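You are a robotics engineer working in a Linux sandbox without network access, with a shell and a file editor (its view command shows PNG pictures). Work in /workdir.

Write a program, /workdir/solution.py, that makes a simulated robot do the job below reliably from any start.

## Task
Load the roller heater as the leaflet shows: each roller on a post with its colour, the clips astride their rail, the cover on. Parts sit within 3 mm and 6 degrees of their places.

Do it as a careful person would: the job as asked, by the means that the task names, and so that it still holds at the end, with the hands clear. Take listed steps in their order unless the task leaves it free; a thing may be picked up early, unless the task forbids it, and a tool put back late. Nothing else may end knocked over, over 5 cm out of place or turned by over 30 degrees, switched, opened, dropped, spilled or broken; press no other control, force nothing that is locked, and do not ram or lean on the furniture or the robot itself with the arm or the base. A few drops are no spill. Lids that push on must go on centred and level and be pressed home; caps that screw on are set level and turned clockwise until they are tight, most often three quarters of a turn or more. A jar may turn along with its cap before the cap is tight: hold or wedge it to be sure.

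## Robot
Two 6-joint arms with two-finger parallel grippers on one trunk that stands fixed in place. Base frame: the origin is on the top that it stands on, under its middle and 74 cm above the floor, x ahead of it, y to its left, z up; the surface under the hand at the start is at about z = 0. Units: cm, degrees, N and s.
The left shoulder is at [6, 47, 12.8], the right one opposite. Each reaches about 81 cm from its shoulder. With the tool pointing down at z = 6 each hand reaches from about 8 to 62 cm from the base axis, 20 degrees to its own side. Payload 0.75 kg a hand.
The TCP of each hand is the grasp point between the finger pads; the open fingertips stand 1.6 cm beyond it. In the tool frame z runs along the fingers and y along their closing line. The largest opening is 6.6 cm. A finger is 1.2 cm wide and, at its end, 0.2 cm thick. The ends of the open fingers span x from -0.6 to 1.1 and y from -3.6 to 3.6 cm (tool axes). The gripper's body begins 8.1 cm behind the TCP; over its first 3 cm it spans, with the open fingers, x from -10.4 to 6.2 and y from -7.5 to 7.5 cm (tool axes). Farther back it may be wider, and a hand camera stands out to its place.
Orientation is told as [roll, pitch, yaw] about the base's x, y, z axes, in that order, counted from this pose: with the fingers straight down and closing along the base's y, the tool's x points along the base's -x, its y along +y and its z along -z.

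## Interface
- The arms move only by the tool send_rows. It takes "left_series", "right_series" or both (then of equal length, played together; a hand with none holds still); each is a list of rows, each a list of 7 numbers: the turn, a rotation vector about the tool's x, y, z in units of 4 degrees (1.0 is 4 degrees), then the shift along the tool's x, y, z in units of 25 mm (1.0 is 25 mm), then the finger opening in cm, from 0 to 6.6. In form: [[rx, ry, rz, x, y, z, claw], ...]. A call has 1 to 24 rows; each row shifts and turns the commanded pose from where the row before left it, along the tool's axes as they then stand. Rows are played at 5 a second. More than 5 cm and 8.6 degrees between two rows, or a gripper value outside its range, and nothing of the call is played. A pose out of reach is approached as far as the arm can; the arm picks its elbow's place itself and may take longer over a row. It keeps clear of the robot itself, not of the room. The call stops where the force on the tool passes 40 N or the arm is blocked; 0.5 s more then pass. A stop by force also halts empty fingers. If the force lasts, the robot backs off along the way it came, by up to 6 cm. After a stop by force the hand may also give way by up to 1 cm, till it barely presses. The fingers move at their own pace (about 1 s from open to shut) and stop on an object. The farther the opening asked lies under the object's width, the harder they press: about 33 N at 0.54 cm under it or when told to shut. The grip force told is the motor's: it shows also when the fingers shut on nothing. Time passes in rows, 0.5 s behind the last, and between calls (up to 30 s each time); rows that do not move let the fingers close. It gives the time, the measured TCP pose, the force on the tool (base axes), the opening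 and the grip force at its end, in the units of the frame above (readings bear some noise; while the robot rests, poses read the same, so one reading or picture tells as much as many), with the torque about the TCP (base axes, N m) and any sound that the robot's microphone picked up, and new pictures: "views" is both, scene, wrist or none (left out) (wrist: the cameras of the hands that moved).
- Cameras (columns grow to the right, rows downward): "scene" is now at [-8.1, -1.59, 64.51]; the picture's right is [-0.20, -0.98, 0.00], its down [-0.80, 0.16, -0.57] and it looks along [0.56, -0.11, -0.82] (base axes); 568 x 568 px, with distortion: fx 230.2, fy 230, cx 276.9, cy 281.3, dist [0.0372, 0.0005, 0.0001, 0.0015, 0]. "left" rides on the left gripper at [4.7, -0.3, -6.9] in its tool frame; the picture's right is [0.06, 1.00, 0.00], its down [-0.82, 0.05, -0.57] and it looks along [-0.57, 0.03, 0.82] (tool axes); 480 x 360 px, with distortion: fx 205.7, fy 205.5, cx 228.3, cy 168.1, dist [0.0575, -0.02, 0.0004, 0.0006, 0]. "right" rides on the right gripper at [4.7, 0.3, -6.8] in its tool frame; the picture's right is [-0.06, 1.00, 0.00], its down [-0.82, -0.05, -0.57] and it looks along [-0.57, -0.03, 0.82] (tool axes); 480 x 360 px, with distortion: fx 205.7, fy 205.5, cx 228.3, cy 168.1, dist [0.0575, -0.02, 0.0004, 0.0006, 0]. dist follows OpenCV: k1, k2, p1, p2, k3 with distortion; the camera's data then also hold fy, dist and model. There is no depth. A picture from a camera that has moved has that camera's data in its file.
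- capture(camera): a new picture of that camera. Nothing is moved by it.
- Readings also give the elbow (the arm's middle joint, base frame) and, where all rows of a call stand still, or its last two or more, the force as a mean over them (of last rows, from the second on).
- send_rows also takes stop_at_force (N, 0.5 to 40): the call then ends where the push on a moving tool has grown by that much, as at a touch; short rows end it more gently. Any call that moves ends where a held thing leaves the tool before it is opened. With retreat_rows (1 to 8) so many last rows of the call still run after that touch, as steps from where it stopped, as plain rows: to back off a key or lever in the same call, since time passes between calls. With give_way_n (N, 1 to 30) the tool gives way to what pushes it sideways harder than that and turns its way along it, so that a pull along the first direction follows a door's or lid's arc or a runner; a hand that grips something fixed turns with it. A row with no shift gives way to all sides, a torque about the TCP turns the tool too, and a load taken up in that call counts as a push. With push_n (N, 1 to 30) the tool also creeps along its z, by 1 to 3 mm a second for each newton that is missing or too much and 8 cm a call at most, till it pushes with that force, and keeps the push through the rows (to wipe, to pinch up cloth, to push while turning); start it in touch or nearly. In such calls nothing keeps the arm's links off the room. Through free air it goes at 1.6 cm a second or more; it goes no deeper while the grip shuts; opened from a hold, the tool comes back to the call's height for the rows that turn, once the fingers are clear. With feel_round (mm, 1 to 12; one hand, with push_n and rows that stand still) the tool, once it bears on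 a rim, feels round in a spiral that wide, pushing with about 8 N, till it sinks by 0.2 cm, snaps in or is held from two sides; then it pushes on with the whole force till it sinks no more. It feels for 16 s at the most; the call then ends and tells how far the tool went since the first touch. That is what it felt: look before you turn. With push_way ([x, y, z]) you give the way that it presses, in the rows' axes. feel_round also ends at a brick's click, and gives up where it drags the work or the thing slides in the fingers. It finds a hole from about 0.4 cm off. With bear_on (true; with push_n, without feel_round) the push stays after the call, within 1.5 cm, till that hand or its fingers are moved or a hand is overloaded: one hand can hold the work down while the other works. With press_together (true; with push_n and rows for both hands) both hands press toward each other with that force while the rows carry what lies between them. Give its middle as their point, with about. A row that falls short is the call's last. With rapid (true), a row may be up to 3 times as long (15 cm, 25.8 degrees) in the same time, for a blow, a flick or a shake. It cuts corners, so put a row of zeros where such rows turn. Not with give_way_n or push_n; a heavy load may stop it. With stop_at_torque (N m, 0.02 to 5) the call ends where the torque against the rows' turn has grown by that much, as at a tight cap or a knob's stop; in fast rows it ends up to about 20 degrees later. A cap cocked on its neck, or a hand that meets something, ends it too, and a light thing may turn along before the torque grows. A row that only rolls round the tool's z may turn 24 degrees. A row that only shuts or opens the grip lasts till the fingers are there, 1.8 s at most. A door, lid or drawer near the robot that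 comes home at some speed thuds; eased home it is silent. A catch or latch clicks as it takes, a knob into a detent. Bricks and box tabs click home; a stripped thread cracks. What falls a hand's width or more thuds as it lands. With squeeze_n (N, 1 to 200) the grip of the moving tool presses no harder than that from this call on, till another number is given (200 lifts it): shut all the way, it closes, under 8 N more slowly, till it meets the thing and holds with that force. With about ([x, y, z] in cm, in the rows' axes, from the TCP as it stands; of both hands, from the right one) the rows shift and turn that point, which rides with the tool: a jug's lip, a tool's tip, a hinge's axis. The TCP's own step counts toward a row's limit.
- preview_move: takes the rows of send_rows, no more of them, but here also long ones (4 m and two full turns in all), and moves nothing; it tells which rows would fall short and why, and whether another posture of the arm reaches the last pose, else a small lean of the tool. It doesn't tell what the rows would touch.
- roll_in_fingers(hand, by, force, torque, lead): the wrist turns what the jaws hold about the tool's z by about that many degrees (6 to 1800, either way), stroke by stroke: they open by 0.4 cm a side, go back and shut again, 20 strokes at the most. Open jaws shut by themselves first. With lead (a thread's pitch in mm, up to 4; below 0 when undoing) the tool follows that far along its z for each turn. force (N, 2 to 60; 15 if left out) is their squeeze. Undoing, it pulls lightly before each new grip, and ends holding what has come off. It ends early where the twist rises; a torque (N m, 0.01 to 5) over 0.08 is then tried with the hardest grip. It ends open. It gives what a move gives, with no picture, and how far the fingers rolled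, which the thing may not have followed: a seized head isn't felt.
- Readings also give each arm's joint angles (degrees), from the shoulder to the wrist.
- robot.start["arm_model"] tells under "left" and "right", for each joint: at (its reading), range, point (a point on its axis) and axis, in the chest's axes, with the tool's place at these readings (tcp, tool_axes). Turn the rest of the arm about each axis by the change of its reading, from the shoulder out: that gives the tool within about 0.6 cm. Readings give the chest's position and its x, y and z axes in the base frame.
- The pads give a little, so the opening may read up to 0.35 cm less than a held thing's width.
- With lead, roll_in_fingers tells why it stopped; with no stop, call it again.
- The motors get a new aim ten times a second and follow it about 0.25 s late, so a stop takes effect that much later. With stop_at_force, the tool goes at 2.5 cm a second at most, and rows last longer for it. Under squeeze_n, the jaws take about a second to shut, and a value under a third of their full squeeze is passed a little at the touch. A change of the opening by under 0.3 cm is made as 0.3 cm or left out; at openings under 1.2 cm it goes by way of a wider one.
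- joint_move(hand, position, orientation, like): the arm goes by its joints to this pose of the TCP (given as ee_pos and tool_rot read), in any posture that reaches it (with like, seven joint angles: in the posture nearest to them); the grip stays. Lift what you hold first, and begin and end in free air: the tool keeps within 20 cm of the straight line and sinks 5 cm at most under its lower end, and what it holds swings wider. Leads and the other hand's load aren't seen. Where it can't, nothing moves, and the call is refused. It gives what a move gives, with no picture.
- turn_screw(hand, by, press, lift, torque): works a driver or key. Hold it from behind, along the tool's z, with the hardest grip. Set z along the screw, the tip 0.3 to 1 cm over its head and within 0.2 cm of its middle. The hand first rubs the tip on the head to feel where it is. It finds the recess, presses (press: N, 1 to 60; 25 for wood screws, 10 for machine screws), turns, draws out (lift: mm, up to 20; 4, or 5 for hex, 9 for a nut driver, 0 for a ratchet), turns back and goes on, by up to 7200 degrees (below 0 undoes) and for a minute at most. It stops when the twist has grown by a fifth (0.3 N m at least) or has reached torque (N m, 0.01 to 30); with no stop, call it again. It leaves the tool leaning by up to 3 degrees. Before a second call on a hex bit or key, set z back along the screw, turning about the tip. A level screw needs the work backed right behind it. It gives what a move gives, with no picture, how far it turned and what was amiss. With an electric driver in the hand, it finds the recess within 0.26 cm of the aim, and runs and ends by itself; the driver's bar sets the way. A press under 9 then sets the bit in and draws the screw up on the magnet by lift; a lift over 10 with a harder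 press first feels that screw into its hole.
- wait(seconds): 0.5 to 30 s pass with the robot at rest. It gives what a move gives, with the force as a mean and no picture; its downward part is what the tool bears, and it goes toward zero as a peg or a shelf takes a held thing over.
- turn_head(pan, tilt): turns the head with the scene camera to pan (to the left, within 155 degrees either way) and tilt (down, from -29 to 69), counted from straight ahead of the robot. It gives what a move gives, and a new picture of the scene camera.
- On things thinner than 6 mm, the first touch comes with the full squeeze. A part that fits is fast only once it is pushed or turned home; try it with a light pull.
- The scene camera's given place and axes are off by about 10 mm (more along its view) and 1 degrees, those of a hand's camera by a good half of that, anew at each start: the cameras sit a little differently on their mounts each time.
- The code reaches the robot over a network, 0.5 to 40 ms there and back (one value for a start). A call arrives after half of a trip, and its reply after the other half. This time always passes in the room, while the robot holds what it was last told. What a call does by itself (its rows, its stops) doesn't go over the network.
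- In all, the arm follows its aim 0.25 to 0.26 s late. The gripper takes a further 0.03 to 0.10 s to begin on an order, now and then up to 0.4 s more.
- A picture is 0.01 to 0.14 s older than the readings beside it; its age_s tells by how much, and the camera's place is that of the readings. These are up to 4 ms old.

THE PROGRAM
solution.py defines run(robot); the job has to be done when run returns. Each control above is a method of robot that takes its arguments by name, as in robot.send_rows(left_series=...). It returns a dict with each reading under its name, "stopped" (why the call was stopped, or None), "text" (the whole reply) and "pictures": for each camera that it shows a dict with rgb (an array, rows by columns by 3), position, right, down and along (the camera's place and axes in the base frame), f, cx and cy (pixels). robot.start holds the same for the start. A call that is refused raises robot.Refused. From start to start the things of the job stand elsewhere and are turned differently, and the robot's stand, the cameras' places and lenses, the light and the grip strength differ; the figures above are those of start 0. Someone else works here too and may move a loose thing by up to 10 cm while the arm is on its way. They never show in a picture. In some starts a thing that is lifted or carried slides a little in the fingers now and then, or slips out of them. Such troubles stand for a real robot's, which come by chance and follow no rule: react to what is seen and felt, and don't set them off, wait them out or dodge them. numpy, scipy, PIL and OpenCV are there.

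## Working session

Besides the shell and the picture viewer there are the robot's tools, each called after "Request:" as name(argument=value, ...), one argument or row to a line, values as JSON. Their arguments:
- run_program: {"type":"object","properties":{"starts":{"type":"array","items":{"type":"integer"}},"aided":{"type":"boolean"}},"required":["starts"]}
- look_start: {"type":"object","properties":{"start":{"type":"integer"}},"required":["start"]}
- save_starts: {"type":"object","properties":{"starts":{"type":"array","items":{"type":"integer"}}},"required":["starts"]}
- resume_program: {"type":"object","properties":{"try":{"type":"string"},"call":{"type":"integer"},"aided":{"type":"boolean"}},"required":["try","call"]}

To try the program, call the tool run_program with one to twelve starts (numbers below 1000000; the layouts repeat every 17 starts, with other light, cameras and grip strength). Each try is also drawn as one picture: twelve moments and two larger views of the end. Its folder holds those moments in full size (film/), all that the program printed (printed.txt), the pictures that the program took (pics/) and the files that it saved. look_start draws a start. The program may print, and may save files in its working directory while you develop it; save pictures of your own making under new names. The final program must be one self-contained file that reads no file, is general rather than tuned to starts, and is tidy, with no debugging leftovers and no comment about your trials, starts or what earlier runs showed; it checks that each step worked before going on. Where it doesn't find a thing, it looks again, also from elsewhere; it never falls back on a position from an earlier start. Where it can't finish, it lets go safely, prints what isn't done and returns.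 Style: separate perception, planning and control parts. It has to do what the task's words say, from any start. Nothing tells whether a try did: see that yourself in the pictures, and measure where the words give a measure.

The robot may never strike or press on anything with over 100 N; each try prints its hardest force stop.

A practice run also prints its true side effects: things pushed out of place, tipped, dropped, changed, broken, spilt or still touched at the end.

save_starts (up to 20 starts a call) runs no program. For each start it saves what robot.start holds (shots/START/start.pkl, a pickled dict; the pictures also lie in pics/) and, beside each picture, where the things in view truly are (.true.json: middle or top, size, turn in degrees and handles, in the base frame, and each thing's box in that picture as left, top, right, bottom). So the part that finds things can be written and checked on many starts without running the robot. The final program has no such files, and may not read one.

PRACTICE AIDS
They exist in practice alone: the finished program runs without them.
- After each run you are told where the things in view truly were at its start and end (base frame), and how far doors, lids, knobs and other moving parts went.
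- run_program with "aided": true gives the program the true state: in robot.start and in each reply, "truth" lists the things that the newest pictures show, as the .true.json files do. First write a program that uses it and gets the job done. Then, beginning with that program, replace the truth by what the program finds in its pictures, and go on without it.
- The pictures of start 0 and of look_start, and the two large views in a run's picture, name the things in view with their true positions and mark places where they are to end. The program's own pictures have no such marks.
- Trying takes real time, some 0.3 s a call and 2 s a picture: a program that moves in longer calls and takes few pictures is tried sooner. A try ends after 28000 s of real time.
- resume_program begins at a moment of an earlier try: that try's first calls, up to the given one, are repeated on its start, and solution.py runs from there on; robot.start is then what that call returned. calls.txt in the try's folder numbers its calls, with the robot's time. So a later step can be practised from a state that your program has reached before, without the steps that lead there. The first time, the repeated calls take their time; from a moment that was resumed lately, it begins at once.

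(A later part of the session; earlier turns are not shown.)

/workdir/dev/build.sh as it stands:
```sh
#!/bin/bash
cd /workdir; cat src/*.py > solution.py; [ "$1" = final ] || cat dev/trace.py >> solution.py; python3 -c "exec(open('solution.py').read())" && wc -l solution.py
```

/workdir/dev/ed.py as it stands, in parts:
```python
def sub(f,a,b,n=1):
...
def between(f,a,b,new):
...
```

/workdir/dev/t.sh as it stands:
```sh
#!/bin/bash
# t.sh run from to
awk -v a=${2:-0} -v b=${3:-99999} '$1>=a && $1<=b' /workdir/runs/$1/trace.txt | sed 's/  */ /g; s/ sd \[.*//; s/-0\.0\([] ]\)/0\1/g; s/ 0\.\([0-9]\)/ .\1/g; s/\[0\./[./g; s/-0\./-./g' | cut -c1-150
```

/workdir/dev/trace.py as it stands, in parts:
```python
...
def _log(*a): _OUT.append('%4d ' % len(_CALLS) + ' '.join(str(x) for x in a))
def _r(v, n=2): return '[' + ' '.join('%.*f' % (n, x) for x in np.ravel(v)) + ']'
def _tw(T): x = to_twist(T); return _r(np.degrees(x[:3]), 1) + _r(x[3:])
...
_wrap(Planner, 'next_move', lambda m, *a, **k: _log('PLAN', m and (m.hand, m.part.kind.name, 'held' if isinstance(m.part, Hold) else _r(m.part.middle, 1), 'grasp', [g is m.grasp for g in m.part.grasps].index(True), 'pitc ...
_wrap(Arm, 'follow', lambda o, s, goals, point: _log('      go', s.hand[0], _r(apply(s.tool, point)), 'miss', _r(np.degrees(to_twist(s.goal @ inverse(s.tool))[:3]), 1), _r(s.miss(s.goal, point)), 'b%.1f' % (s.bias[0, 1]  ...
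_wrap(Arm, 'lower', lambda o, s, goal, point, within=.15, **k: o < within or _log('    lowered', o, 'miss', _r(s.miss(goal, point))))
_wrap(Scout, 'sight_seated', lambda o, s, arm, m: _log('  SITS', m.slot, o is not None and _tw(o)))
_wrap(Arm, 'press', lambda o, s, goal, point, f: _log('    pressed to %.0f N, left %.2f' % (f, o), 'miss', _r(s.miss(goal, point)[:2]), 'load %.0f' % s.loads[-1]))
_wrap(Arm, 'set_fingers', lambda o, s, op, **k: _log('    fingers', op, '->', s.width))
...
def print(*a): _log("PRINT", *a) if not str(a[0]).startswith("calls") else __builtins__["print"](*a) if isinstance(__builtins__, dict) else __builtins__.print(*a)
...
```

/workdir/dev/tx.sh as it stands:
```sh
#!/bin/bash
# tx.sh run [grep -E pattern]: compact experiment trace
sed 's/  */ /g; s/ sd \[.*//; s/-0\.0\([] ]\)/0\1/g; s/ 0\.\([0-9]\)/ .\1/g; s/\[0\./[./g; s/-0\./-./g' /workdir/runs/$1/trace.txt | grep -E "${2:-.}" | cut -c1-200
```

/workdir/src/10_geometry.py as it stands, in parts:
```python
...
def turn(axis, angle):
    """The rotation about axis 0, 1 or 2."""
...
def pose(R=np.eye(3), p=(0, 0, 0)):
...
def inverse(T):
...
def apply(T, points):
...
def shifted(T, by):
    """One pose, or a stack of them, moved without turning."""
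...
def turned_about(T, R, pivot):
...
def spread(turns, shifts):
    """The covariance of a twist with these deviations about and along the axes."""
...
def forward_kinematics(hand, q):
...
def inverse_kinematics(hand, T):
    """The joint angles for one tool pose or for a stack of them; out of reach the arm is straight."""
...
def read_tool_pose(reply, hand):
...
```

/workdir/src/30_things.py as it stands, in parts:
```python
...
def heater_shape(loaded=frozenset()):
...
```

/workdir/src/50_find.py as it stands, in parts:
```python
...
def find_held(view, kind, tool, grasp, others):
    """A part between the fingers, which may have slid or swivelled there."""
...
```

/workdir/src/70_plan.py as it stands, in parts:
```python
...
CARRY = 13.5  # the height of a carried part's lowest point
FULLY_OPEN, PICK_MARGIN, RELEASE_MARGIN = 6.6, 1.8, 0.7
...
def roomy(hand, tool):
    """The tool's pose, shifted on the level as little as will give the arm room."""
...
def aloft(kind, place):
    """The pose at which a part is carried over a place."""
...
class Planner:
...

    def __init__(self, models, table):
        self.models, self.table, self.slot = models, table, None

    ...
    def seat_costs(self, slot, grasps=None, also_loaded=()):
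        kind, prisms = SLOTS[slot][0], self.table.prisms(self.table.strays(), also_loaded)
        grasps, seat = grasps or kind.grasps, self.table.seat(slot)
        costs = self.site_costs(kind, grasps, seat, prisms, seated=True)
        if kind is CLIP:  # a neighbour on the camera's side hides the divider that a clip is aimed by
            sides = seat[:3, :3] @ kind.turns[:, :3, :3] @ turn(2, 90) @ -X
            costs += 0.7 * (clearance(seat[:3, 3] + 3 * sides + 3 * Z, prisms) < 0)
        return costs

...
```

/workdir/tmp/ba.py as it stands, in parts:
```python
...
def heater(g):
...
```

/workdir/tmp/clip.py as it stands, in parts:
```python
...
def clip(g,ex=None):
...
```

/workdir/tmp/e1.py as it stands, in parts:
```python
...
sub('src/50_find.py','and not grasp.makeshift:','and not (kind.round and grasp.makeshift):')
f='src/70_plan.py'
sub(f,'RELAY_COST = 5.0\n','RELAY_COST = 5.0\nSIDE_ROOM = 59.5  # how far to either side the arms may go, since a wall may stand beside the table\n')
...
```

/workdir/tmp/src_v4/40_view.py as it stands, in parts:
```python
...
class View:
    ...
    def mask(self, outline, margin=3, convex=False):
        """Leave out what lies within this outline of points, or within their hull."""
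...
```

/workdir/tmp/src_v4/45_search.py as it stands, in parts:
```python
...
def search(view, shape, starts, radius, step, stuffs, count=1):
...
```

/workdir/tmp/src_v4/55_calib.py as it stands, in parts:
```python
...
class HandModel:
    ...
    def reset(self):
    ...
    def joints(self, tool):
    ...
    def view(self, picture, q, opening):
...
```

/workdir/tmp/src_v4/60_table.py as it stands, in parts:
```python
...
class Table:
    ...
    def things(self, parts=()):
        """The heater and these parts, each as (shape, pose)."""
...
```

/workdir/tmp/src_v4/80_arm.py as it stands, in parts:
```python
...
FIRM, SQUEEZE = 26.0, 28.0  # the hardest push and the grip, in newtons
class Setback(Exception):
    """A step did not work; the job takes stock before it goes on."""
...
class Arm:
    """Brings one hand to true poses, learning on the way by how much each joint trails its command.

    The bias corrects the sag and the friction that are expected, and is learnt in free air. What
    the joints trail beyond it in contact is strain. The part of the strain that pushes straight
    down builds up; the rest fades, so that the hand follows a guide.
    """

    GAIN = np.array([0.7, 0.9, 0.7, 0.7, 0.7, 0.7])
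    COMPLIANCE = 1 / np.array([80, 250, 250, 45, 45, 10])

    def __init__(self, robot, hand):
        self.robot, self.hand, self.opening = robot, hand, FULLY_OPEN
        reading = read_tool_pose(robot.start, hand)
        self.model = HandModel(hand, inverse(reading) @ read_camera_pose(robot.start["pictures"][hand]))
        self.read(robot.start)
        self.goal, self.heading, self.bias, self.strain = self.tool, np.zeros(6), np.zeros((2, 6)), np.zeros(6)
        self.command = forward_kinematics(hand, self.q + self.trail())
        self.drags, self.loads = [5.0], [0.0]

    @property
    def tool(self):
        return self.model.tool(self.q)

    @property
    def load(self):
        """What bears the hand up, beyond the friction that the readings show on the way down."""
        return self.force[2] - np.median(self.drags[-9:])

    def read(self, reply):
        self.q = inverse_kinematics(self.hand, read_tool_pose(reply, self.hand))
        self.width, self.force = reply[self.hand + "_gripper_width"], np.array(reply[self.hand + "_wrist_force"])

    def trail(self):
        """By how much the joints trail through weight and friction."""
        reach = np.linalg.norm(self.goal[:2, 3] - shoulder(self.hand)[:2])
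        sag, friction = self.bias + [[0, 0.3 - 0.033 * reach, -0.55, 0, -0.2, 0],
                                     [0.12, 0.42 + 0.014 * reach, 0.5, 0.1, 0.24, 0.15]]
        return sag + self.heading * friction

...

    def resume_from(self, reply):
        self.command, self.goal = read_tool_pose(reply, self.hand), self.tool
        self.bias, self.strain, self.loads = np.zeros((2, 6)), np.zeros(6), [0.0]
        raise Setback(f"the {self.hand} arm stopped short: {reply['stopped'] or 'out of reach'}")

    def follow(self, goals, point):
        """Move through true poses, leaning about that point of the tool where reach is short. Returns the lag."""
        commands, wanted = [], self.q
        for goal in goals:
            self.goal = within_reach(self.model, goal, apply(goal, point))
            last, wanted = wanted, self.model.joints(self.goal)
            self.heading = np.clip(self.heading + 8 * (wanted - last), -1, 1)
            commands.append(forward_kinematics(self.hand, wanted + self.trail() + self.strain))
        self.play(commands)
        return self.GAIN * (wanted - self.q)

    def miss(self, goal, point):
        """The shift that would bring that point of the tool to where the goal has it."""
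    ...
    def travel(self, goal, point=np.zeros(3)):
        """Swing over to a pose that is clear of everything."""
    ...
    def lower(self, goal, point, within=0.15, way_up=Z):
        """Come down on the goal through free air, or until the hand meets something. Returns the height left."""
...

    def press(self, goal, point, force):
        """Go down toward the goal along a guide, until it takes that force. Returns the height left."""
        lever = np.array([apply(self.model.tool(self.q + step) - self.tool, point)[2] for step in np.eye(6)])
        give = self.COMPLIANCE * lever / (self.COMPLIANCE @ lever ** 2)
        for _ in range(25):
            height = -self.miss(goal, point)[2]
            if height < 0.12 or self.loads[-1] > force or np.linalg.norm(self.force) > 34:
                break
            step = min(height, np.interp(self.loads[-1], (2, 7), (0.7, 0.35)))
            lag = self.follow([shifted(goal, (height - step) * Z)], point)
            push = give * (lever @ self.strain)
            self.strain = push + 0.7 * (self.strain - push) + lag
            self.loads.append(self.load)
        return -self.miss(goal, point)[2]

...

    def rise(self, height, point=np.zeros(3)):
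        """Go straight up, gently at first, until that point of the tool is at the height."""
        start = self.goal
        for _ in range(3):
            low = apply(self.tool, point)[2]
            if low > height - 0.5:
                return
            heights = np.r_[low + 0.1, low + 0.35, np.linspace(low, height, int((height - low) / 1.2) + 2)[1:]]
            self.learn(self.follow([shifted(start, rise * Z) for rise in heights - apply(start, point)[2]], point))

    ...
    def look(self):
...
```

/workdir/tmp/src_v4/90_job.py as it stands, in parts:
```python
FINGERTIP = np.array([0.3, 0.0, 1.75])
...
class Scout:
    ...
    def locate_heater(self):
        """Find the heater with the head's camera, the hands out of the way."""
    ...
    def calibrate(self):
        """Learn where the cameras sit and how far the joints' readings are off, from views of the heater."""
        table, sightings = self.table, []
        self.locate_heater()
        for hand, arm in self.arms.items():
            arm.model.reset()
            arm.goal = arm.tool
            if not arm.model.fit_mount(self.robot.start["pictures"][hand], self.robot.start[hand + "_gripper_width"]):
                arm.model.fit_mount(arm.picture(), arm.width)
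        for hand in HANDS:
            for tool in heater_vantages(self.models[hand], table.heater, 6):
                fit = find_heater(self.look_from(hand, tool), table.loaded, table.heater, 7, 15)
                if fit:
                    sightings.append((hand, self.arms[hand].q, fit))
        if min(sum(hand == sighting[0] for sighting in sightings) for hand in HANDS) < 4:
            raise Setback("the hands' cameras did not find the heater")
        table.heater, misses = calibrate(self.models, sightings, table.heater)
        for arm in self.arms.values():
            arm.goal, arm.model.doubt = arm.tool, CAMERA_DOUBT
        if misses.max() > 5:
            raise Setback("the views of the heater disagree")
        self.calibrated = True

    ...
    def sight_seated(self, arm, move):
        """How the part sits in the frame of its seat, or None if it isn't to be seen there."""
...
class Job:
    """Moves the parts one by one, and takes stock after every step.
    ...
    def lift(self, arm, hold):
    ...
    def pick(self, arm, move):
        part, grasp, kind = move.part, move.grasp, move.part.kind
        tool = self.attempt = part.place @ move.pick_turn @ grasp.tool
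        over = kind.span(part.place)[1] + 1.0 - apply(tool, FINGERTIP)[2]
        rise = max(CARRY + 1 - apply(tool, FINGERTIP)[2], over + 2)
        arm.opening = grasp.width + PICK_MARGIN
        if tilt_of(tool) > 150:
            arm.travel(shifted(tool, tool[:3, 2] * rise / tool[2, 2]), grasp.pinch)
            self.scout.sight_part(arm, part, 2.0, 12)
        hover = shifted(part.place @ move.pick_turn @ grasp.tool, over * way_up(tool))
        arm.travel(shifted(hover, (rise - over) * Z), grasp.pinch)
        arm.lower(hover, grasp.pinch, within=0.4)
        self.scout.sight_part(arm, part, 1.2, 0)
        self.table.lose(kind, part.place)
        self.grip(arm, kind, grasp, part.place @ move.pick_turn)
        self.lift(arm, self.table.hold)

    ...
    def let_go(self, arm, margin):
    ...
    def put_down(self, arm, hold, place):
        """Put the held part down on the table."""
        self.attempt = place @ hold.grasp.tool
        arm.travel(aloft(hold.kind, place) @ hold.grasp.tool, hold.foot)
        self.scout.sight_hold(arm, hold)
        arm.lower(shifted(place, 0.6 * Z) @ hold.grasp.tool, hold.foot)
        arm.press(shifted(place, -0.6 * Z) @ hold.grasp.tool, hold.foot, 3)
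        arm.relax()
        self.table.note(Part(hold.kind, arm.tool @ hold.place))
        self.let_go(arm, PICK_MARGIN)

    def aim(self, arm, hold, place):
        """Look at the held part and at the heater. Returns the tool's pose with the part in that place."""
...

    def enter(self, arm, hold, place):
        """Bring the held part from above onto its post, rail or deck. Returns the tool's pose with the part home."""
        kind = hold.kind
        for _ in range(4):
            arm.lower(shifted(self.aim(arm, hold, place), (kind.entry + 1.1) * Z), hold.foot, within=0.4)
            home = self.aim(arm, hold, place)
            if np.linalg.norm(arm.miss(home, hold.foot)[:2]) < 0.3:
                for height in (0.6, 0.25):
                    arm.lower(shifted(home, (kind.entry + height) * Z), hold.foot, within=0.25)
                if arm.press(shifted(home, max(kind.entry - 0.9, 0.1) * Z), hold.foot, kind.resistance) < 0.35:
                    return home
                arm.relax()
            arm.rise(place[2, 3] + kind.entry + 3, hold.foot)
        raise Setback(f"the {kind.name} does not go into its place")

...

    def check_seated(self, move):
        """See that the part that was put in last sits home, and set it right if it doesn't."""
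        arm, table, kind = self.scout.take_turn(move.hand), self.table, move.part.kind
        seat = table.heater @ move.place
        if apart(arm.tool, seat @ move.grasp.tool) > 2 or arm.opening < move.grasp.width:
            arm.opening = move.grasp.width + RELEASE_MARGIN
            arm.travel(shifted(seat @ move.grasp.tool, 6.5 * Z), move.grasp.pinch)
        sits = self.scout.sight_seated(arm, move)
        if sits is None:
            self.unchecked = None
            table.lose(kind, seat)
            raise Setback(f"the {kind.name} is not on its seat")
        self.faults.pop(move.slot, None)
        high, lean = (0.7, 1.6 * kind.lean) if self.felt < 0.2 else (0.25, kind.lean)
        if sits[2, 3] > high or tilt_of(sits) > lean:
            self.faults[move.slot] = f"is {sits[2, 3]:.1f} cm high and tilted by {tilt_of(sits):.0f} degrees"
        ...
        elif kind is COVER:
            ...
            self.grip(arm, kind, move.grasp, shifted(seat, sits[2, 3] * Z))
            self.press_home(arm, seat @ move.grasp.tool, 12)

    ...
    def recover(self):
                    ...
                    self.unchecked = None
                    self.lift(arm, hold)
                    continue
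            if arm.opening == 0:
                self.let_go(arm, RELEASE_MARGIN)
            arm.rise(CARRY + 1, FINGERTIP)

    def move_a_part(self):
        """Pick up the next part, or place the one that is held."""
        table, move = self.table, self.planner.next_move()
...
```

```bash
cd /workdir && cat > tmp/e2.py <<'E'
import sys; sys.path.insert(0,'dev')
from ed import *
sub('src/70_plan.py','sides = seat[:3, :3] @ kind.turns[:, :3, :3] @ turn(2, 90) @ -X','sides = -(seat @ kind.turns)[:, :3, 1]')
f='src/80_arm.py'
between(f,'    The bias corrects the sag','    def __init__','''    The bias corrects the sag and the friction that are expected, and is learnt in free air. In
    contact the soft joints serve as springs: thrust is the deflection that gives the push, and
    strain makes up for the rest of their lag but fades, so that the hand follows a guide.
    """

    GAIN = np.array([0.7, 0.9, 0.7, 0.7, 0.7, 0.7])
    COMPLIANCE = 32.8 / np.array([80, 250, 250, 45, 45, 10])  # degrees that a joint gives way, per N cm / degree

''')
between(f,'        self.goal, self.heading, self.bias, self.strain = self.tool','    @property','''        self.goal, self.heading, self.bias, self.drags = self.tool, np.zeros(6), np.zeros((2, 6)), [5.0]
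        self.command = forward_kinematics(hand, self.q + self.trail())
        self.unload()

''')
between(f,'    def read(self, reply):','    def trail','''    def read(self, reply):
        self.reading, self.q = reply, inverse_kinematics(self.hand, read_tool_pose(reply, self.hand))
        self.width, self.force = reply[self.hand + "_gripper_width"], np.array(reply[self.hand + "_wrist_force"])

    def unload(self):
        self.thrust, self.strain, self.pushes, self.drift = np.zeros(6), np.zeros(6), [0.0], 0.0

''')
between(f,'    def resume_from','    def follow','''    def resume_from(self, reply):
        self.command, self.goal, self.bias = read_tool_pose(reply, self.hand), self.tool, np.zeros((2, 6))
        self.unload()
        raise Setback(f"the {self.hand} arm stopped short: {reply['stopped'] or 'out of reach'}")

    def settle(self):
        """Command the very pose that is read: at the start and after a stop the command is known only roughly."""
        hand, reading = self.hand, self.reading
        with contextlib.suppress(self.robot.Refused):
            self.read(self.robot.joint_move(hand=hand, position=reading[hand + "_ee_pos"],
                                            orientation=reading[hand + "_tool_rot"],
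                                            like=reading[hand + "_joint angles"]))
            self.command, self.goal = read_tool_pose(reading, hand), self.tool

''')
sub(f,'wanted + self.trail() + self.strain))','wanted + self.trail() + self.thrust + self.strain))')
between(f,'    def press(','    def rise(','''    def press(self, goal, point, force, stride=0.7, free=np.zeros(3)):
        """Go down toward the goal along a guide, until it takes that force. Returns the height left.

        What slides with friction goes the way that it is pushed, so the push is slanted to keep
        to the goal's line along the direction in which the guide leaves it free.
        """
        slopes = np.array([apply(self.model.tool(self.q + step) - self.tool, point) for step in np.eye(6)])
        give = self.COMPLIANCE[:, None] * slopes
        upward = 10 * (self.model.joints(shifted(goal, 0.1 * Z)) - self.model.joints(goal))
        for _ in range(40):
            height, push = -self.miss(goal, point)[2], self.pushes[-1]
            if height < 0.12 or push > force or push > 15 and np.linalg.norm(self.force) > 36:
                break
            target = shifted(goal, max(height - min(stride, np.interp(push, (2, 7), (0.7, 0.25))), 0) * Z)
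            lag = self.follow([target], point)
            short, aside = -self.miss(target, point)[2], self.miss(target, point) @ free
            self.pushes.append(max(push + 1.2 * short / (slopes[:, 2] @ give[:, 2]), 0))
            self.drift += 4 * aside * max(height + self.miss(goal, point)[2], 0)
            self.thrust = self.pushes[-1] * give @ (np.clip(2.5 * aside + self.drift, -0.6, 0.6) * free - Z)
            self.strain = 0.7 * self.strain + lag + self.GAIN * upward * short
        return -self.miss(goal, point)[2]

    def relax(self):
        """Stop pressing, and stay where the hand has got to."""
        self.goal, self.heading = self.tool, np.zeros(6)
        self.unload()
        self.follow([self.goal], np.zeros(3))

    def rock_up(self, goal, point, axis):
        """Work a tight part up toward the goal by rocking it about that point, under a light pull."""
        rolls = [Rotation.from_rotvec(np.radians(angle) * axis).as_matrix() for angle in (2.5, 5, 0, -5, 0)]
        for _ in range(6):
            self.relax()
            if self.miss(goal, point)[2] < 0:
                return
            pulled = shifted(goal, Z - self.miss(goal, point))
            self.follow([turned_about(pulled, R, apply(pulled, point)) for R in rolls[:1] + 5 * rolls[1:]], point)
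        self.relax()

''')
f='src/90_job.py'
sub(f,'''        table, sightings = self.table, []
        self.locate_heater()
        for hand, arm in self.arms.items():
            arm.model.reset()
            arm.goal = arm.tool
''','''        table, sightings = self.table, []
        self.locate_heater()
        for hand, arm in self.arms.items():
            arm.model.reset()
            arm.goal = arm.tool
            arm.settle()
''')
sub(f,'arm.travel(shifted(tool, tool[:3, 2] * rise / tool[2, 2]), grasp.pinch)','arm.travel(roomy(arm.hand, shifted(tool, tool[:3, 2] * rise / tool[2, 2])), grasp.pinch)')
sub(f,'hold.foot, 3)\n        arm.relax()','hold.foot, 4)\n        arm.relax()')
between(f,'    def enter(','    def check_seated','''    def line_up(self, arm, hold, place):
        """Bring the held part from above to its post, rail or deck, and enter it. Returns the tool's home pose."""
        kind = hold.kind
        for _ in range(4):
            arm.lower(shifted(self.aim(arm, hold, place), (kind.entry + 1.1) * Z), hold.foot, within=0.4)
            home = self.aim(arm, hold, place)
            if np.linalg.norm(arm.miss(home, hold.foot)[:2]) < 0.3:
                for height in (0.6, 0.25):
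                    arm.lower(shifted(home, (kind.entry + height) * Z), hold.foot, within=0.25)
                if self.press_to(arm, home, max(kind.entry - 0.9, 0.1), kind.resistance) < 0.35:
                    return home
                arm.relax()
            arm.rise(place[2, 3] + kind.entry + 3, hold.foot)
        raise Setback(f"the {kind.name} does not go into its place")

    def press_to(self, arm, home, height, force):
        """Press the held part down to that height over its seat. Returns the height left."""
        hold = self.table.hold
        guide = dict(stride=0.2, free=self.table.heater[:3, 1]) if hold.kind is CLIP else {}
        return arm.press(shifted(home, height * Z), hold.foot, min(force, FIRM), **guide)

    def press_home(self, arm, home, extra):
        """Press the held part down until it takes that much more force than it took to slide."""
        self.press_to(arm, home, 1.2 if self.table.hold.kind is CLIP else 0.35, FIRM)
        self.felt = self.press_to(arm, home, -0.8, max(arm.pushes) + extra) - 0.8
        arm.relax()

    def work_in(self, arm, hold, place, home, extra):
        """Press the held part home and let go. A clip that lands on a divider is drawn back and tried beside it."""
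        self.press_home(arm, home, extra)
        side = 0
        for shift in (0.12, -0.17, 0.3) if hold.kind is CLIP else ():
            if self.felt < 0.4:
                break
            across, along = self.table.heater[:3, :2].T
            side = side or np.sign(arm.miss(self.aim(arm, hold, place), hold.foot) @ along)
            arm.rock_up(shifted(home, 1.4 * Z), hold.foot, across)
            self.press_home(arm, shifted(self.aim(arm, hold, place), side * shift * along), extra + 3)
        self.let_go(arm, RELEASE_MARGIN)

    def seat(self, arm, hold, move):
        seat = self.table.heater @ move.place
        self.attempt = seat @ hold.grasp.tool
        arm.travel(aloft(hold.kind, seat) @ hold.grasp.tool, hold.foot)
        self.unchecked, self.felt = move, np.inf
        self.work_in(arm, hold, move.place, self.line_up(arm, hold, move.place), 7)

''')
sub(f,'self.press_home(arm, seat @ move.grasp.tool, 12)','self.work_in(arm, table.hold, move.place, seat @ move.grasp.tool, 12)')
sub(f,'''                    self.lift(arm, hold)
                    continue
''','''                    self.lift(arm, hold)
                    arm.settle()
                    continue
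''')
sub(f,'''            arm.rise(CARRY + 1, FINGERTIP)

    def move_a''','''            arm.rise(CARRY + 1, FINGERTIP)
            arm.settle()

    def move_a''')
f='dev/trace.py'
sub(f,"'st', _r(s.strain[:5], 1) if s.strain.any() else ''","'P%.1f dr%.2f' % (s.pushes[-1], s.drift) if s.strain.any() else ''")
sub(f,"lambda o, s, goal, point, f: _log('    pressed","lambda o, s, goal, point, f, **k: _log('    pressed")
sub(f,"'load %.0f' % s.loads[-1]","'push %.0f max %.0f' % (s.pushes[-1], max(s.pushes))")
E
python3 tmp/e2.py && cat > tmp/x3.py <<'E'
class _Done(BaseException): pass
_run2=_run
def _run(p):
    try: _run2(p)
    except _Done: pass
Job.wind_up=lambda s: None
def _peek(self,arm,hold,move,home,label):
    t=self.table; view=arm.look(); fit=find_held(view,CLIP,arm.tool,hold.grasp,t.things())
    if not fit: return _log('PEEK',label,'no clip')
    view.mask(apply(fit.pose, CLIP.shape.points), convex=True)
    h=Fit(view,heater_shape(t.loaded),t.heater,spread((.3,.3,1.5),.3),(12,8,5,4,3))
    _log('PEEK',label,'%d/%d'%(h.support,h.expected),'clip in seat',_tw(inverse(h.pose@move.place)@fit.pose),'heater',_tw(inverse(t.heater)@h.pose),'in hand',_tw(inverse(arm.tool@hold.place)@fit.pose))
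_aim0=Job.aim
_OFF=[0]
def _aim(self,arm,hold,place):
    return shifted(_aim0(self,arm,hold,place),_OFF[0]*(self.table.heater@place)[:3,1])
Job.aim=_aim
def _exp(self, arm, hold, move):
    seat=self.table.heater@move.place; _log('SEATAXES',_r(seat[:3,1]))
    arm.travel(aloft(hold.kind, seat) @ hold.grasp.tool, hold.foot)
    _OFF[0]=_DY[0]; home=self.line_up(arm,hold,move.place)
    peek=lambda l: _peek(self,arm,hold,move,home,l)
    for dy in _DY[1:]:
        self.press_home(arm,home,7); peek('felt %.2f aimed %.2f'%(self.felt,_OFF[0]))
        arm.rock_up(shifted(home,1.4*Z),hold.foot,self.table.heater[:3,0]); peek('rocked')
        _OFF[0]=dy; home=self.aim(arm,hold,move.place)
    self.press_home(arm,home,7); peek('felt %.2f aimed %.2f'%(self.felt,_OFF[0]))
    self.let_go(arm,RELEASE_MARGIN); self.scout.sight_seated(arm,move)
    raise _Done
Job.seat=_exp
E
python3 dev/mkresume.py 018_start48 421 && cat tmp/x3.py >> solution.py && echo '_DY=[-.34,-.22,-.12,.12]' >> solution.py
```

```text
2096 solution.py
resume at call 421 loaded [0, 1, 2, 3, 4, 5, 6, 7, 8, 9]
```

Request:
resume_program(
  try="018_start48",
  call=421,
)

```text
start 48: the program ran to its end; ended at 677 s after 143 calls; force stops 0; side effects: none; picture: runs/022_start48/film.png
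truly, at the start (base frame, cm): roller heater middle [32.8, -2.8, 4.8], turned -2.0 degrees; large roller middle [46.3, 33.7, 3.7], turned 19.0 degrees; large roller middle [40.1, 23.0, 3.7], turned 22.0 degrees; large roller middle [38.6, 11.7, 3.1], turned -163.0 degrees; large roller middle [26.3, 36.5, 3.7], turned -90.0 degrees; medium roller middle [46.4, 25.7, 3.7], turned 15.0 degrees; medium roller middle [35.8, 37.0, 3.7], turned -90.0 degrees; medium roller middle [33.0, 11.8, 3.1], turned -91.0 degrees; small roller middle [46.4, 18.0, 3.7], turned -173.0 degrees; small roller middle [39.8, 30.0, 3.7], turned -90.0 degrees; small roller middle [32.7, 21.2, 3.7], turned -90.0 degrees; roller clip middle [23.6, -22.9, 2.5], turned 165.0 degrees; roller clip middle [32.7, -21.6, 2.5], turned -151.0 degrees; roller clip middle [26.8, -35.5, 2.5], turned -90.0 degrees; roller clip middle [24.3, -39.8, 2.5], turned 144.0 degrees; clear roller cover middle [43.4, -32.5, 5.7], turned -90.0 degrees
truly, at the end (base frame, cm): roller heater middle [32.5, -1.5, 4.8], turned 4.0 degrees; large roller middle [32.0, 1.9, 8.1], turned 2.0 degrees; large roller middle [37.0, 2.3, 8.1], turned 57.0 degrees; large roller middle [22.1, 1.2, 8.1], turned 80.0 degrees; large roller middle [27.1, 1.6, 8.1], turned -156.0 degrees; medium roller middle [29.8, -5.5, 8.1], turned 18.0 degrees; medium roller middle [22.2, -6.1, 8.1], turned -156.0 degrees; medium roller middle [26.0, -5.7, 8.1], turned -46.0 degrees; small roller middle [36.3, -5.0, 8.1], turned -150.0 degrees; small roller middle [33.2, -5.2, 8.1], turned -76.0 degrees; small roller middle [39.4, -4.8, 8.1], turned 173.0 degrees; roller clip middle [42.6, 3.0, 7.7], turned -177.0 degrees; roller clip middle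 [32.7, -21.6, 2.5], turned -151.0 degrees; roller clip middle [26.8, -35.5, 2.5], turned -90.0 degrees; roller clip middle [24.3, -39.8, 2.5], turned 144.0 degrees; clear roller cover middle [43.4, -32.5, 5.7], turned -90.0 degrees
calls 143 |
```

```bash
cd /workdir; dev/t.sh 022_start48 0 75 | cut -c1-140
```

```text
 0 PLAN ('right', 'clip', 'held', 'grasp', 0, 'pitch 8', 'slot', None, '[12.0 6.0 .0]', 'tilt 0', 'cost 7.3')
 0 PUT_DOWN
 1 go r [12.07 5.87 13.33] miss [.4 -.4 .4] [-.07 .13 .17] b0.0 F [-2 -21 -8] w 1.6
 2 held clip 81/92 s0.94 at [11.99 6.01 13.34] yaw 45.3 tilt 1.0 d [-.1 .6 .7][-.03 .08 .00]
 3 go r [11.92 5.84 6.39] miss [.5 -.3 0] [.08 .16 .22] b0.0 F [4 23 2] w 1.6
 4 go r [11.86 5.95 3.33] miss [0 -.1 -.2] [.14 .05 .16] b0 F [1 2 3] w 1.6
 5 go r [11.86 5.95 2.09] miss [.1 -.1 -.1] [.14 .05 .01] b0.0 F [1 5 6] w 1.6
 6 go r [11.93 5.99 1.41] miss [.1 .0 -.1] [.07 .01 -.02] b0.1 F [-0 4 5] w 1.6
 7 go r [12.00 6.02 .65] miss [.1 .0 -.2] [.00 -.02 .06] b0.0 F [1 5 4] w 1.6
 8 go r [12.04 6.05 -.10] miss [-.2 .1 .1] [-.04 -.05 .04] b-.1 F [0 7 10] w 1.6
 9 go r [12.02 6.14 -.09] miss [-.6 -.2 .3] [-.02 -.14 -.51] b-.1 P0.0 dr0.00 F [1 6 14] w 1.6
 9 pressed to 4 N, left .51 miss [-.02 -.14] push 4 max 4
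 10 go r [11.90 6.19 4.17] miss [0 -.1 0] [.04 -.01 -.00] b-.2 F [0 8 0] w 1.6
 11 fingers 3.4000000000000004 -> 3.4
 12 go r [11.88 6.18 14.22] miss [.1 -.2 -.1] [.10 -.01 .28] b-.2 F [-1 -4 -8] w 3.4
 12 PLAN ('left', 'clip', '[12.0 6.1 1.8]', 'grasp', 2, 'pitch 16', 'slot', 13, '[10.4 4.5 5.0]', 'tilt 0', 'cost 2.1')
 12 PARK
 14 go r [24.05 -44.97 26.16] miss [.6 -.2 -.3] [-.05 -.03 -.16] b0.0 F [8 2 5] w 3.4
 14 PICK
 15 go l [9.76 8.65 15.69] miss [-.2 -.8 -.1] [-.21 -.06 .09] b0.0 F [-0 12 -3] w 3.44
 16 find clip 114/141 s0.80 at [11.99 6.26 -.07] yaw 45.5 tilt .1 d [0 0 .7][.09 .08 .01]
 17 go l [12.00 6.33 15.64] miss [-.2 -.5 .3] [-.01 -.08 .16] b0.0 F [-2 12 -5] w 3.44
 18 go l [12.00 6.31 10.56] miss [-.1 -.6 0] [-.02 -.05 .09] b0 F [1 -1 6] w 3.44
 19 go l [12.01 6.24 8.39] miss [-.2 -.5 -.1] [-.02 .02 -.03] b-.1 F [0 -2 6] w 3.44
 20 go l [11.92 6.29 7.33] miss [.0 -.1 .3] [.07 -.03 .06] b-.1 F [0 -2 6] w 3.44
 21 go l [11.91 6.22 6.64] miss [.1 .0 .3] [.07 .04 -.01] b-.1 F [0 -2 6] w 3.44
 22 go l [11.94 6.27 6.03] miss [-.2 -.1 -.1] [.04 -.02 .04] b0 F [-1 -2 5] w 3.44
 23 find clip 116/144 s0.71 at [11.97 6.25 -.08] yaw 44.7 tilt .3 d [.1 .3 -.8][-.02 .01 -.01]
 24 go l [12.01 6.31 5.03] miss [-.4 .3 .5] [-.04 -.06 -.02] b-.1 F [-0 -2 5] w 3.44
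 25 go l [12.15 6.23 4.41] miss [.3 0 -.2] [-.17 .02 -.08] b-.2 F [-1 -2 5] w 3.44
 26 go l [11.96 6.30 3.63] miss [.1 -.2 -.4] [.01 -.05 .09] b0 F [0 -2 5] w 3.44
 27 fingers .0 -> 1.75
 28 go l [11.61 6.25 13.40] miss [-.4 -.8 .2] [.37 .00 .11] b0.0 F [-2 0 -8] w 1.64
 28 PLAN ('left', 'clip', 'held', 'grasp', 0, 'pitch 16', 'slot', 13, '[10.4 4.5 5.0]', 'tilt 0', 'cost 1.8')
 28 SEATAXES [-.03 -1.00 .00]
 29 go l [42.76 1.73 12.85] miss [-.6 -.4 -.2] [-.06 -.11 .65] b0.0 F [-18 19 -8] w 1.64
 30 held clip 76/96 s0.70 at [42.86 1.51 13.12] yaw 178.4 tilt .4 d [.1 0 0][-.00 .10 .11]
 30 fit heater 109/126 s0.00 at [32.15 -2.67 .04] yaw -1.6 tilt .0 d [0 0 0][-.03 -.09 .04]
 31 go l [42.75 1.85 10.05] miss [-.6 -.5 .0] [-.07 .03 .71] b0.0 F [19 -22 4] w 1.64
 32 go l [42.73 1.96 9.35] miss [-.1 0 .1] [-.05 -.08 -.00] b-1.0 F [19 -22 5] w 1.64
 33 go l [42.76 1.96 8.75] miss [-.1 0 0] [-.08 -.08 -.10] b-1.1 F [19 -20 4] w 1.64
 34 go l [42.79 1.95 8.32] miss [-.1 0 -.2] [-.11 -.07 .02] b-1.2 F [19 -20 4] w 1.64
 35 held clip 75/100 s0.70 at [42.79 1.98 8.39] yaw 178.8 tilt .3 d [.1 .3 .3][-.02 -.03 .07]
 35 fit heater 82/91 s0.00 at [32.13 -2.63 .04] yaw -1.6 tilt .0 d [.0 0 .0][-.02 .03 .04]
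 36 go l [42.69 1.90 7.56] miss [.2 .1 -.1] [-.03 .02 .28] b-.6 F [6 -6 5] w 1.64
 37 go l [42.70 1.91 6.90] miss [.0 0 .1] [-.04 .01 .46] b-.2 F [9 -8 14] w 1.64
 38 go l [42.71 1.91 6.90] miss [.1 .0 .1] [-.05 .00 -.21] b-.7 P0.0 dr0.01 F [11 -12 11] w 1.64
 39 go l [42.70 1.90 6.89] miss [.3 .1 -.1] [-.04 .01 -.19] b-.6 P1.3 dr0.01 F [11 -10 12] w 1.64
 40 go l [42.70 1.92 6.89] miss [-.1 .1 .2] [-.04 -.00 -.20] b-.2 P2.6 dr0.01 F [-15 17 2] w 1.64
 41 go l [42.67 1.91 6.89] miss [.1 .1 .1] [-.01 .00 -.21] b-.8 P3.8 dr0.01 F [15 -14 14] w 1.64
 42 go l [42.68 1.92 6.87] miss [.2 .1 .0] [-.02 -.01 -.18] b-.2 P5.2 dr0.01 F [6 -5 18] w 1.64
 43 go l [42.68 1.96 6.56] miss [-.4 -.3 -.1] [-.02 -.05 .11] b-.2 P6.3 dr0.01 F [-12 13 8] w 1.64
 44 go l [42.66 1.93 6.57] miss [.3 .5 .1] [-.00 -.02 -.20] b-1.4 P5.6 dr-.04 F [18 -19 5] w 1.64
 45 go l [42.70 1.95 6.45] miss [-.4 -.4 .0] [-.04 -.03 -.08] b-.2 P7.0 dr-.04 F [-14 18 7] w 1.64
 45 pressed to 26 N, left .11 miss [-.04 -.03] push 7 max 7
 46 go l [42.64 1.90 6.44] miss [.2 .2 0] [.02 .01 -.19] b-1.4 P7.5 dr-.06 F [18 -18 6] w 1.64
 47 go l [42.66 1.92 6.32] miss [-.3 0 .4] [.00 -.01 -.08] b-.2 P8.7 dr-.06 F [-13 14 8] w 1.64
 47 pressed to 26 N, left .08 miss [.00 -.01] push 9 max 9
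 48 go l [42.62 1.92 6.31] miss [.3 .2 0] [.04 -.01 -.19] b-1.4 P9.3 dr-.06 F [18 -19 7] w 1.64
 49 go l [42.66 1.89 5.88] miss [-.2 -.3 -.2] [-.00 .02 .23] b-.2 P10.5 dr-.06 F [-11 13 9] w 1.64
 50 go l [42.61 1.88 5.89] miss [.1 .2 .4] [.05 .03 -.21] b-1.4 P9.0 dr-.03 F [20 -22 7] w 1.64
 51 go l [42.65 1.93 5.73] miss [-.1 -.2 .2] [.01 -.02 -.04] b-.2 P10.4 dr-.03 F [-12 14 12] w 1.64
 52 go l [42.66 1.90 5.74] miss [.2 .2 -.1] [-.00 .02 -.21] b-.8 P10.6 dr-.04 F [15 -15 18] w 1.64
 53 go l [42.64 1.91 5.72] miss [-.2 -.2 .1] [.02 .00 -.18] b-.2 P12.0 dr-.04 F [-12 12 12] w 1.64
 54 go l [42.64 1.91 5.76] miss [.2 .3 .2] [.02 .01 -.24] b-1.4 P13.2 dr-.04 F [19 -23 10] w 1.64
 55 go l [42.62 1.92 5.72] miss [-.2 -.1 .1] [.04 -.01 -.16] b-.2 P14.8 dr-.04 F [-11 12 14] w 1.64
 56 go l [42.62 1.91 5.74] miss [-.1 .0 .1] [.04 .00 -.22] b-.9 P15.8 dr-.04 F [17 -19 18] w 1.64
 56 pressed to 16 N, left 1.50 miss [.04 .00] push 17 max 17
 57 go l [42.57 1.92 9.87] miss [-.1 .0 0] [.04 -.12 -.02] b-.8 F [-16 16 -11] w 1.64
 58 held clip 66/92 s0.66 at [42.60 2.13 5.78] yaw 178.6 tilt .5 d [.3 .5 .4][-.03 -.00 .01]
 58 PEEK felt .70 aimed -.34 85/107 clip in seat [-1.7 .8 -.4][-.04 -.20 .52] heater [-1.6 .4 .6][-.09 .08 .46] in hand [.3 .5 .4][-.03 -.00
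 59 go l [42.57 2.00 9.88] miss [-.1 .0 .0] [-.00 -.00 -.00] b-.8 F [-9 9 -6] w 1.64
 60 go l [42.52 2.31 5.99] miss [-.6 -.5 .1] [.06 -.17 .78] b-.2 F [-19 20 -6] w 1.64
 61 go l [42.57 2.12 10.11] miss [-.2 .0 .1] [-.02 .04 -.01] b-.8 F [11 -11 7] w 1.64
 62 go l [42.44 2.38 6.25] miss [-.8 -.7 .3] [.10 -.10 .76] b-.2 F [-17 18 -5] w 1.64
 63 go l [42.47 2.21 10.38] miss [-.3 .0 .1] [.01 .01 -.02] b-.8 F [9 -8 9] w 1.64
 64 go l [42.31 2.57 6.52] miss [-.7 -.7 -.2] [.12 -.17 .75] b-.2 F [-17 20 -6] w 1.64
 65 go l [42.34 2.40 10.64] miss [-.2 .0 .0] [.02 .01 -.01] b-.8 F [-16 17 -10] w 1.64
 66 held clip 70/92 s0.64 at [42.28 2.56 6.49] yaw 178.7 tilt 1.0 d [1.1 -.3 .1][.01 .06 -.04]
 66 PEEK rocked 38/111 clip in seat [-.6 -.8 -.3][-.07 -.12 1.02] heater [-.6 .2 .5][-.44 .68 .57] in hand [1.1 -.3 .1][.01 .06 -.04]
 67 held clip 71/93 s0.65 at [42.29 2.56 6.50] yaw 179.0 tilt .8 d [1.1 -.1 .4][.00 .06 -.03]
 67 fit heater NONE
 67 find heater 91/114 s0.00 at [31.92 -2.15 .02] yaw .8 tilt .1 d [.0 .1 2.4][-.23 .48 .02]
 68 go l [42.29 2.55 6.51] miss [.3 .4 .4] [-.03 .16 -.21] b-1.4 F [17 -19 2] w 1.64
 69 go l [42.25 2.57 6.50] miss [.4 .4 .2] [.01 .14 -.19] b-.8 P1.4 dr0.00 F [8 -11 3] w 1.64
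 70 go l [42.27 2.64 6.50] miss [-.1 -.2 -.1] [-.01 .07 -.20] b-.2 P2.7 dr0.01 F [-14 14 4] w 1.64
 71 go l [42.23 2.67 6.50] miss [.3 .3 .2] [.03 .04 -.20] b-1.4 P4.0 dr0.01 F [18 -23 3] w 1.64
 72 go l [42.29 2.73 6.49] miss [-.2 .0 -.1] [-.03 -.02 -.19] b-.2 P5.4 dr0.01 F [-14 14 6] w 1.64
 73 go l [42.24 2.72 6.43] miss [-.2 -.1 -.1] [.02 -.01 -.14] b-.8 P6.6 dr0.01 F [13 -15 14] w 1.64
 74 go l [42.24 2.72 6.43] miss [.2 .1 .4] [.03 -.01 -.20] b-1.4 P7.6 dr0.00 F [16 -19 4] w 1.64
 75 go l [42.25 2.77 5.78] miss [-.4 -.2 -.1] [.02 -.06 .45] b-.2 P9.0 dr0.00 F [-8 10 10] w 1.64
 75 pressed to 26 N, left -.41 miss [.02 -.06] push 6 max 9
```

```bash
cd /workdir && dev/tx.sh 022_start48 'PEEK|pressed|SITS|SEATAXES|fit heater'
```

```text
 9 pressed to 4 N, left .51 miss [-.02 -.14] push 4 max 4
 28 SEATAXES [-.03 -1.00 .00]
 30 fit heater 109/126 s0.00 at [32.15 -2.67 .04] yaw -1.6 tilt .0 d [0 0 0][-.03 -.09 .04]
 35 fit heater 82/91 s0.00 at [32.13 -2.63 .04] yaw -1.6 tilt .0 d [.0 0 .0][-.02 .03 .04]
 45 pressed to 26 N, left .11 miss [-.04 -.03] push 7 max 7
 47 pressed to 26 N, left .08 miss [.00 -.01] push 9 max 9
 56 pressed to 16 N, left 1.50 miss [.04 .00] push 17 max 17
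 58 PEEK felt .70 aimed -.34 85/107 clip in seat [-1.7 .8 -.4][-.04 -.20 .52] heater [-1.6 .4 .6][-.09 .08 .46] in hand [.3 .5 .4][-.03 -.00 .01]
 66 PEEK rocked 38/111 clip in seat [-.6 -.8 -.3][-.07 -.12 1.02] heater [-.6 .2 .5][-.44 .68 .57] in hand [1.1 -.3 .1][.01 .06 -.04]
 67 fit heater NONE
 75 pressed to 26 N, left -.41 miss [.02 -.06] push 6 max 9
 87 pressed to 16 N, left .73 miss [-.00 .00] push 16 max 16
 89 PEEK felt -.07 aimed -.22 80/106 clip in seat [1.0 1.1 0][-.08 .09 -.23] heater [-1.6 .3 .3][-.01 -.02 .46] in hand [2.7 .8 .4][-.04 .16 .08]
 103 PEEK rocked 91/112 clip in seat [3.0 -1.2 -2.4][-.02 .36 1.21] heater [.1 .2 1.9][-.13 .40 .02] in hand [3.2 -.2 -.1][.02 .20 .02]
 104 fit heater NONE
 104 pressed to 26 N, left .03 miss [-.05 .48] push 0 max 0
 112 pressed to 7 N, left 1.55 miss [-.01 -.01] push 8 max 8
 114 PEEK felt .75 aimed -.12 96/129 clip in seat [3.5 -.8 -1.6][-.03 .35 .73] heater [.1 .2 .5][-.02 .14 .06] in hand [3.6 -.3 -.6][.02 .25 -.00]
 124 PEEK rocked 94/116 clip in seat [2.7 -1.2 -1.1][-.05 .74 1.46] heater [.1 .1 .3][.08 .13 .03] in hand [3.4 -.4 -.7][.03 .23 -.00]
 125 fit heater 93/114 s0.00 at [31.87 -1.65 .02] yaw 3.0 tilt .0 d [.0 .0 .3][.08 .10 .02]
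 129 pressed to 26 N, left -.18 miss [.02 .20] push 2 max 4
 137 pressed to 11 N, left 1.49 miss [.13 -.02] push 11 max 11
 139 PEEK felt .69 aimed .12 94/125 clip in seat [2.2 -1.1 -2.1][-.01 .87 .73] heater [.1 .0 1.6][-.05 .31 .01] in hand [2.2 -.6 -.4][.03 .17 -.01]
 143 fit heater 174/216 s0.00 at [31.76 -1.34 .04] yaw 4.5 tilt .2 d [.1 .2 1.5][-.09 .31 .04]
 143 SITS 13 [1.9 -.4 -.8][-.03 .81 .80]
```

```bash
cd /workdir && cat > dev/fs.py <<'E'
"""felt and seen heights per slot"""
import sys,re
for run in sys.argv[1:]:
    out=[]; felt=None
    for l in open(f'/workdir/runs/{run}/trace.txt'):
        m=re.search(r'pressed to (\d+) N, left (\S+)(?:.*max (\d+))?',l)
        if m: felt=float(m.group(2))-.8; P=m.group(3) or m.group(1)
        m=re.search(r'SITS (\d+) (?:\[(.*?)\]\[(.*?)\]|False)',l)
        if m:
            if m.group(2):
                r=list(map(float,m.group(2).split())); t=list(map(float,m.group(3).split()))
                out.append('%s:%.2f/%.2f t%.0f P%s'%(m.group(1),felt,t[2],(r[0]**2+r[1]**2)**.5,P))
            else: out.append(m.group(1)+':None')
    print(run,' '.join(out).replace('0.','.'))
E
python3 dev/fs.py 018_start39 018_start42 018_start44 018_start46 018_start47 018_start48; python3 -c "
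import json;print(json.load(open('/workdir/shots/3/pics/000_scene.true.json'))['things'][0])"
```

```text
018_start39 1:-.01/-.02 t1 P6 0:-.11/-.12 t1 P6 2:-.10/.01 t1 P6 3:-.21/.04 t1 P7 4:-.08/.09 t0 P6 5:-.05/.26 t0 P6 6:-.05/.20 t0 P7 7:-.19/.27 t0 P9 8:-.10/.26 t1 P7 9:-.12/.13 t1 P7 10:.50/.64 t1 P26 10:-.16/-.05 t1 P26 11:.68/.66 t1 P26 11:.51/.87 t2 P26 11:.41/.63 t4 P26 12:-.06/.20 t2 P16 13:-.04/.21 t0 P24 14:-.13/-.15 t0 P6
018_start42 1:-.11/-.02 t0 P6 0:.01/.00 t0 P8 2:-.05/.01 t1 P6 3:-.06/-.04 t0 P6 4:.01/.17 t1 P6 5:-.07/.09 t0 P6 6:.00/.06 t0 P6 7:-.12/-.03 t1 P7 8:-.06/-.10 t0 P7 9:.15/-.08 t0 P7 11:.00/.05 t0 P17 10:.02/.30 t1 P21 12:.12/.05 t1 P26 13:-.11/-.06 t0 P15 14:-.13/-.12 t0 P6
018_start44 0:-.05/-.02 t1 P6 1:-.13/.06 t1 P6 2:-.09/-.04 t0 P7 3:-.16/-.03 t0 P6 5:.04/.17 t1 P7 4:.06/.35 t0 P6 6:.03/.11 t1 P6 7:-.08/.08 t1 P6 8:-.13/-.02 t0 P6 9:-.06/-.06 t0 P7 11:.35/.61 t2 P14 11:-.69/.36 t2 P26 11:-.79/.48 t2 P26 10:.47/.79 t2 P26 10:.59/.88 t5 P26 10:.48/.73 t6 P26 12:.00/-.01 t0 P26 13:.64/.97 t0 P26 13:-.13/.26 t1 P24 14:-.08/-.14 t0 P6
018_start46 1:-.08/-.04 t1 P6 0:-.01/.05 t1 P6 2:.08/-.04 t1 P7
018_start47 1:-.04/.01 t1 P6 0:-.03/-.05 t0 P7 2:-.05/-.01 t0 P9 3:-.11/-.02 t0 P7 4:.00/.09 t1 P7 5:-.05/.16 t0 P6 6:-.01/.10 t0 P7 7:-.02/.13 t0 P6 8:.01/.20 t0 P7 9:-.09/.06 t1 P7 10:-.11/-.02 t0 P22 11:-.06/.12 t2 P13 12:-.09/.09 t3 P18 13:-.06/.23 t2 P12 14:-1.23/-.07 t0 P26
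018_start48 1:-.07/-.03 t0 P6 0:-.05/-.06 t0 P7 2:-.06/-.04 t1 P7 3:-.10/-.02 t1 P6 4:.00/.16 t0 P6 5:-.05/.05 t0 P6 6:-.03/.10 t1 P7 7:.08/-.09 t1 P6 8:.42/-.15 t1 P12 9:-.09/-.22 t1 P8 11:.68/.66 t1 P26 11:.03/.12 t0 P26 10:-.82/1.05 t4 P26 10:.04/.15 t2 P26 13:.54/.72 t1 P26 13:-.07/.13 t1 P26 12:.79/.95 t1 P26 12:.08/.24 t1 P26 14:-.08/-.07 t0 P6
{'name': 'roller heater', 'centre': [28.3, -3.4, 4.8], 'size': [27.0, 15.0, 9.6], 'yaw': 165.0, 'tilt': 0, 'foot_top_z': [0.0, 9.6], 'box': [243, 242, 306, 332]}
```

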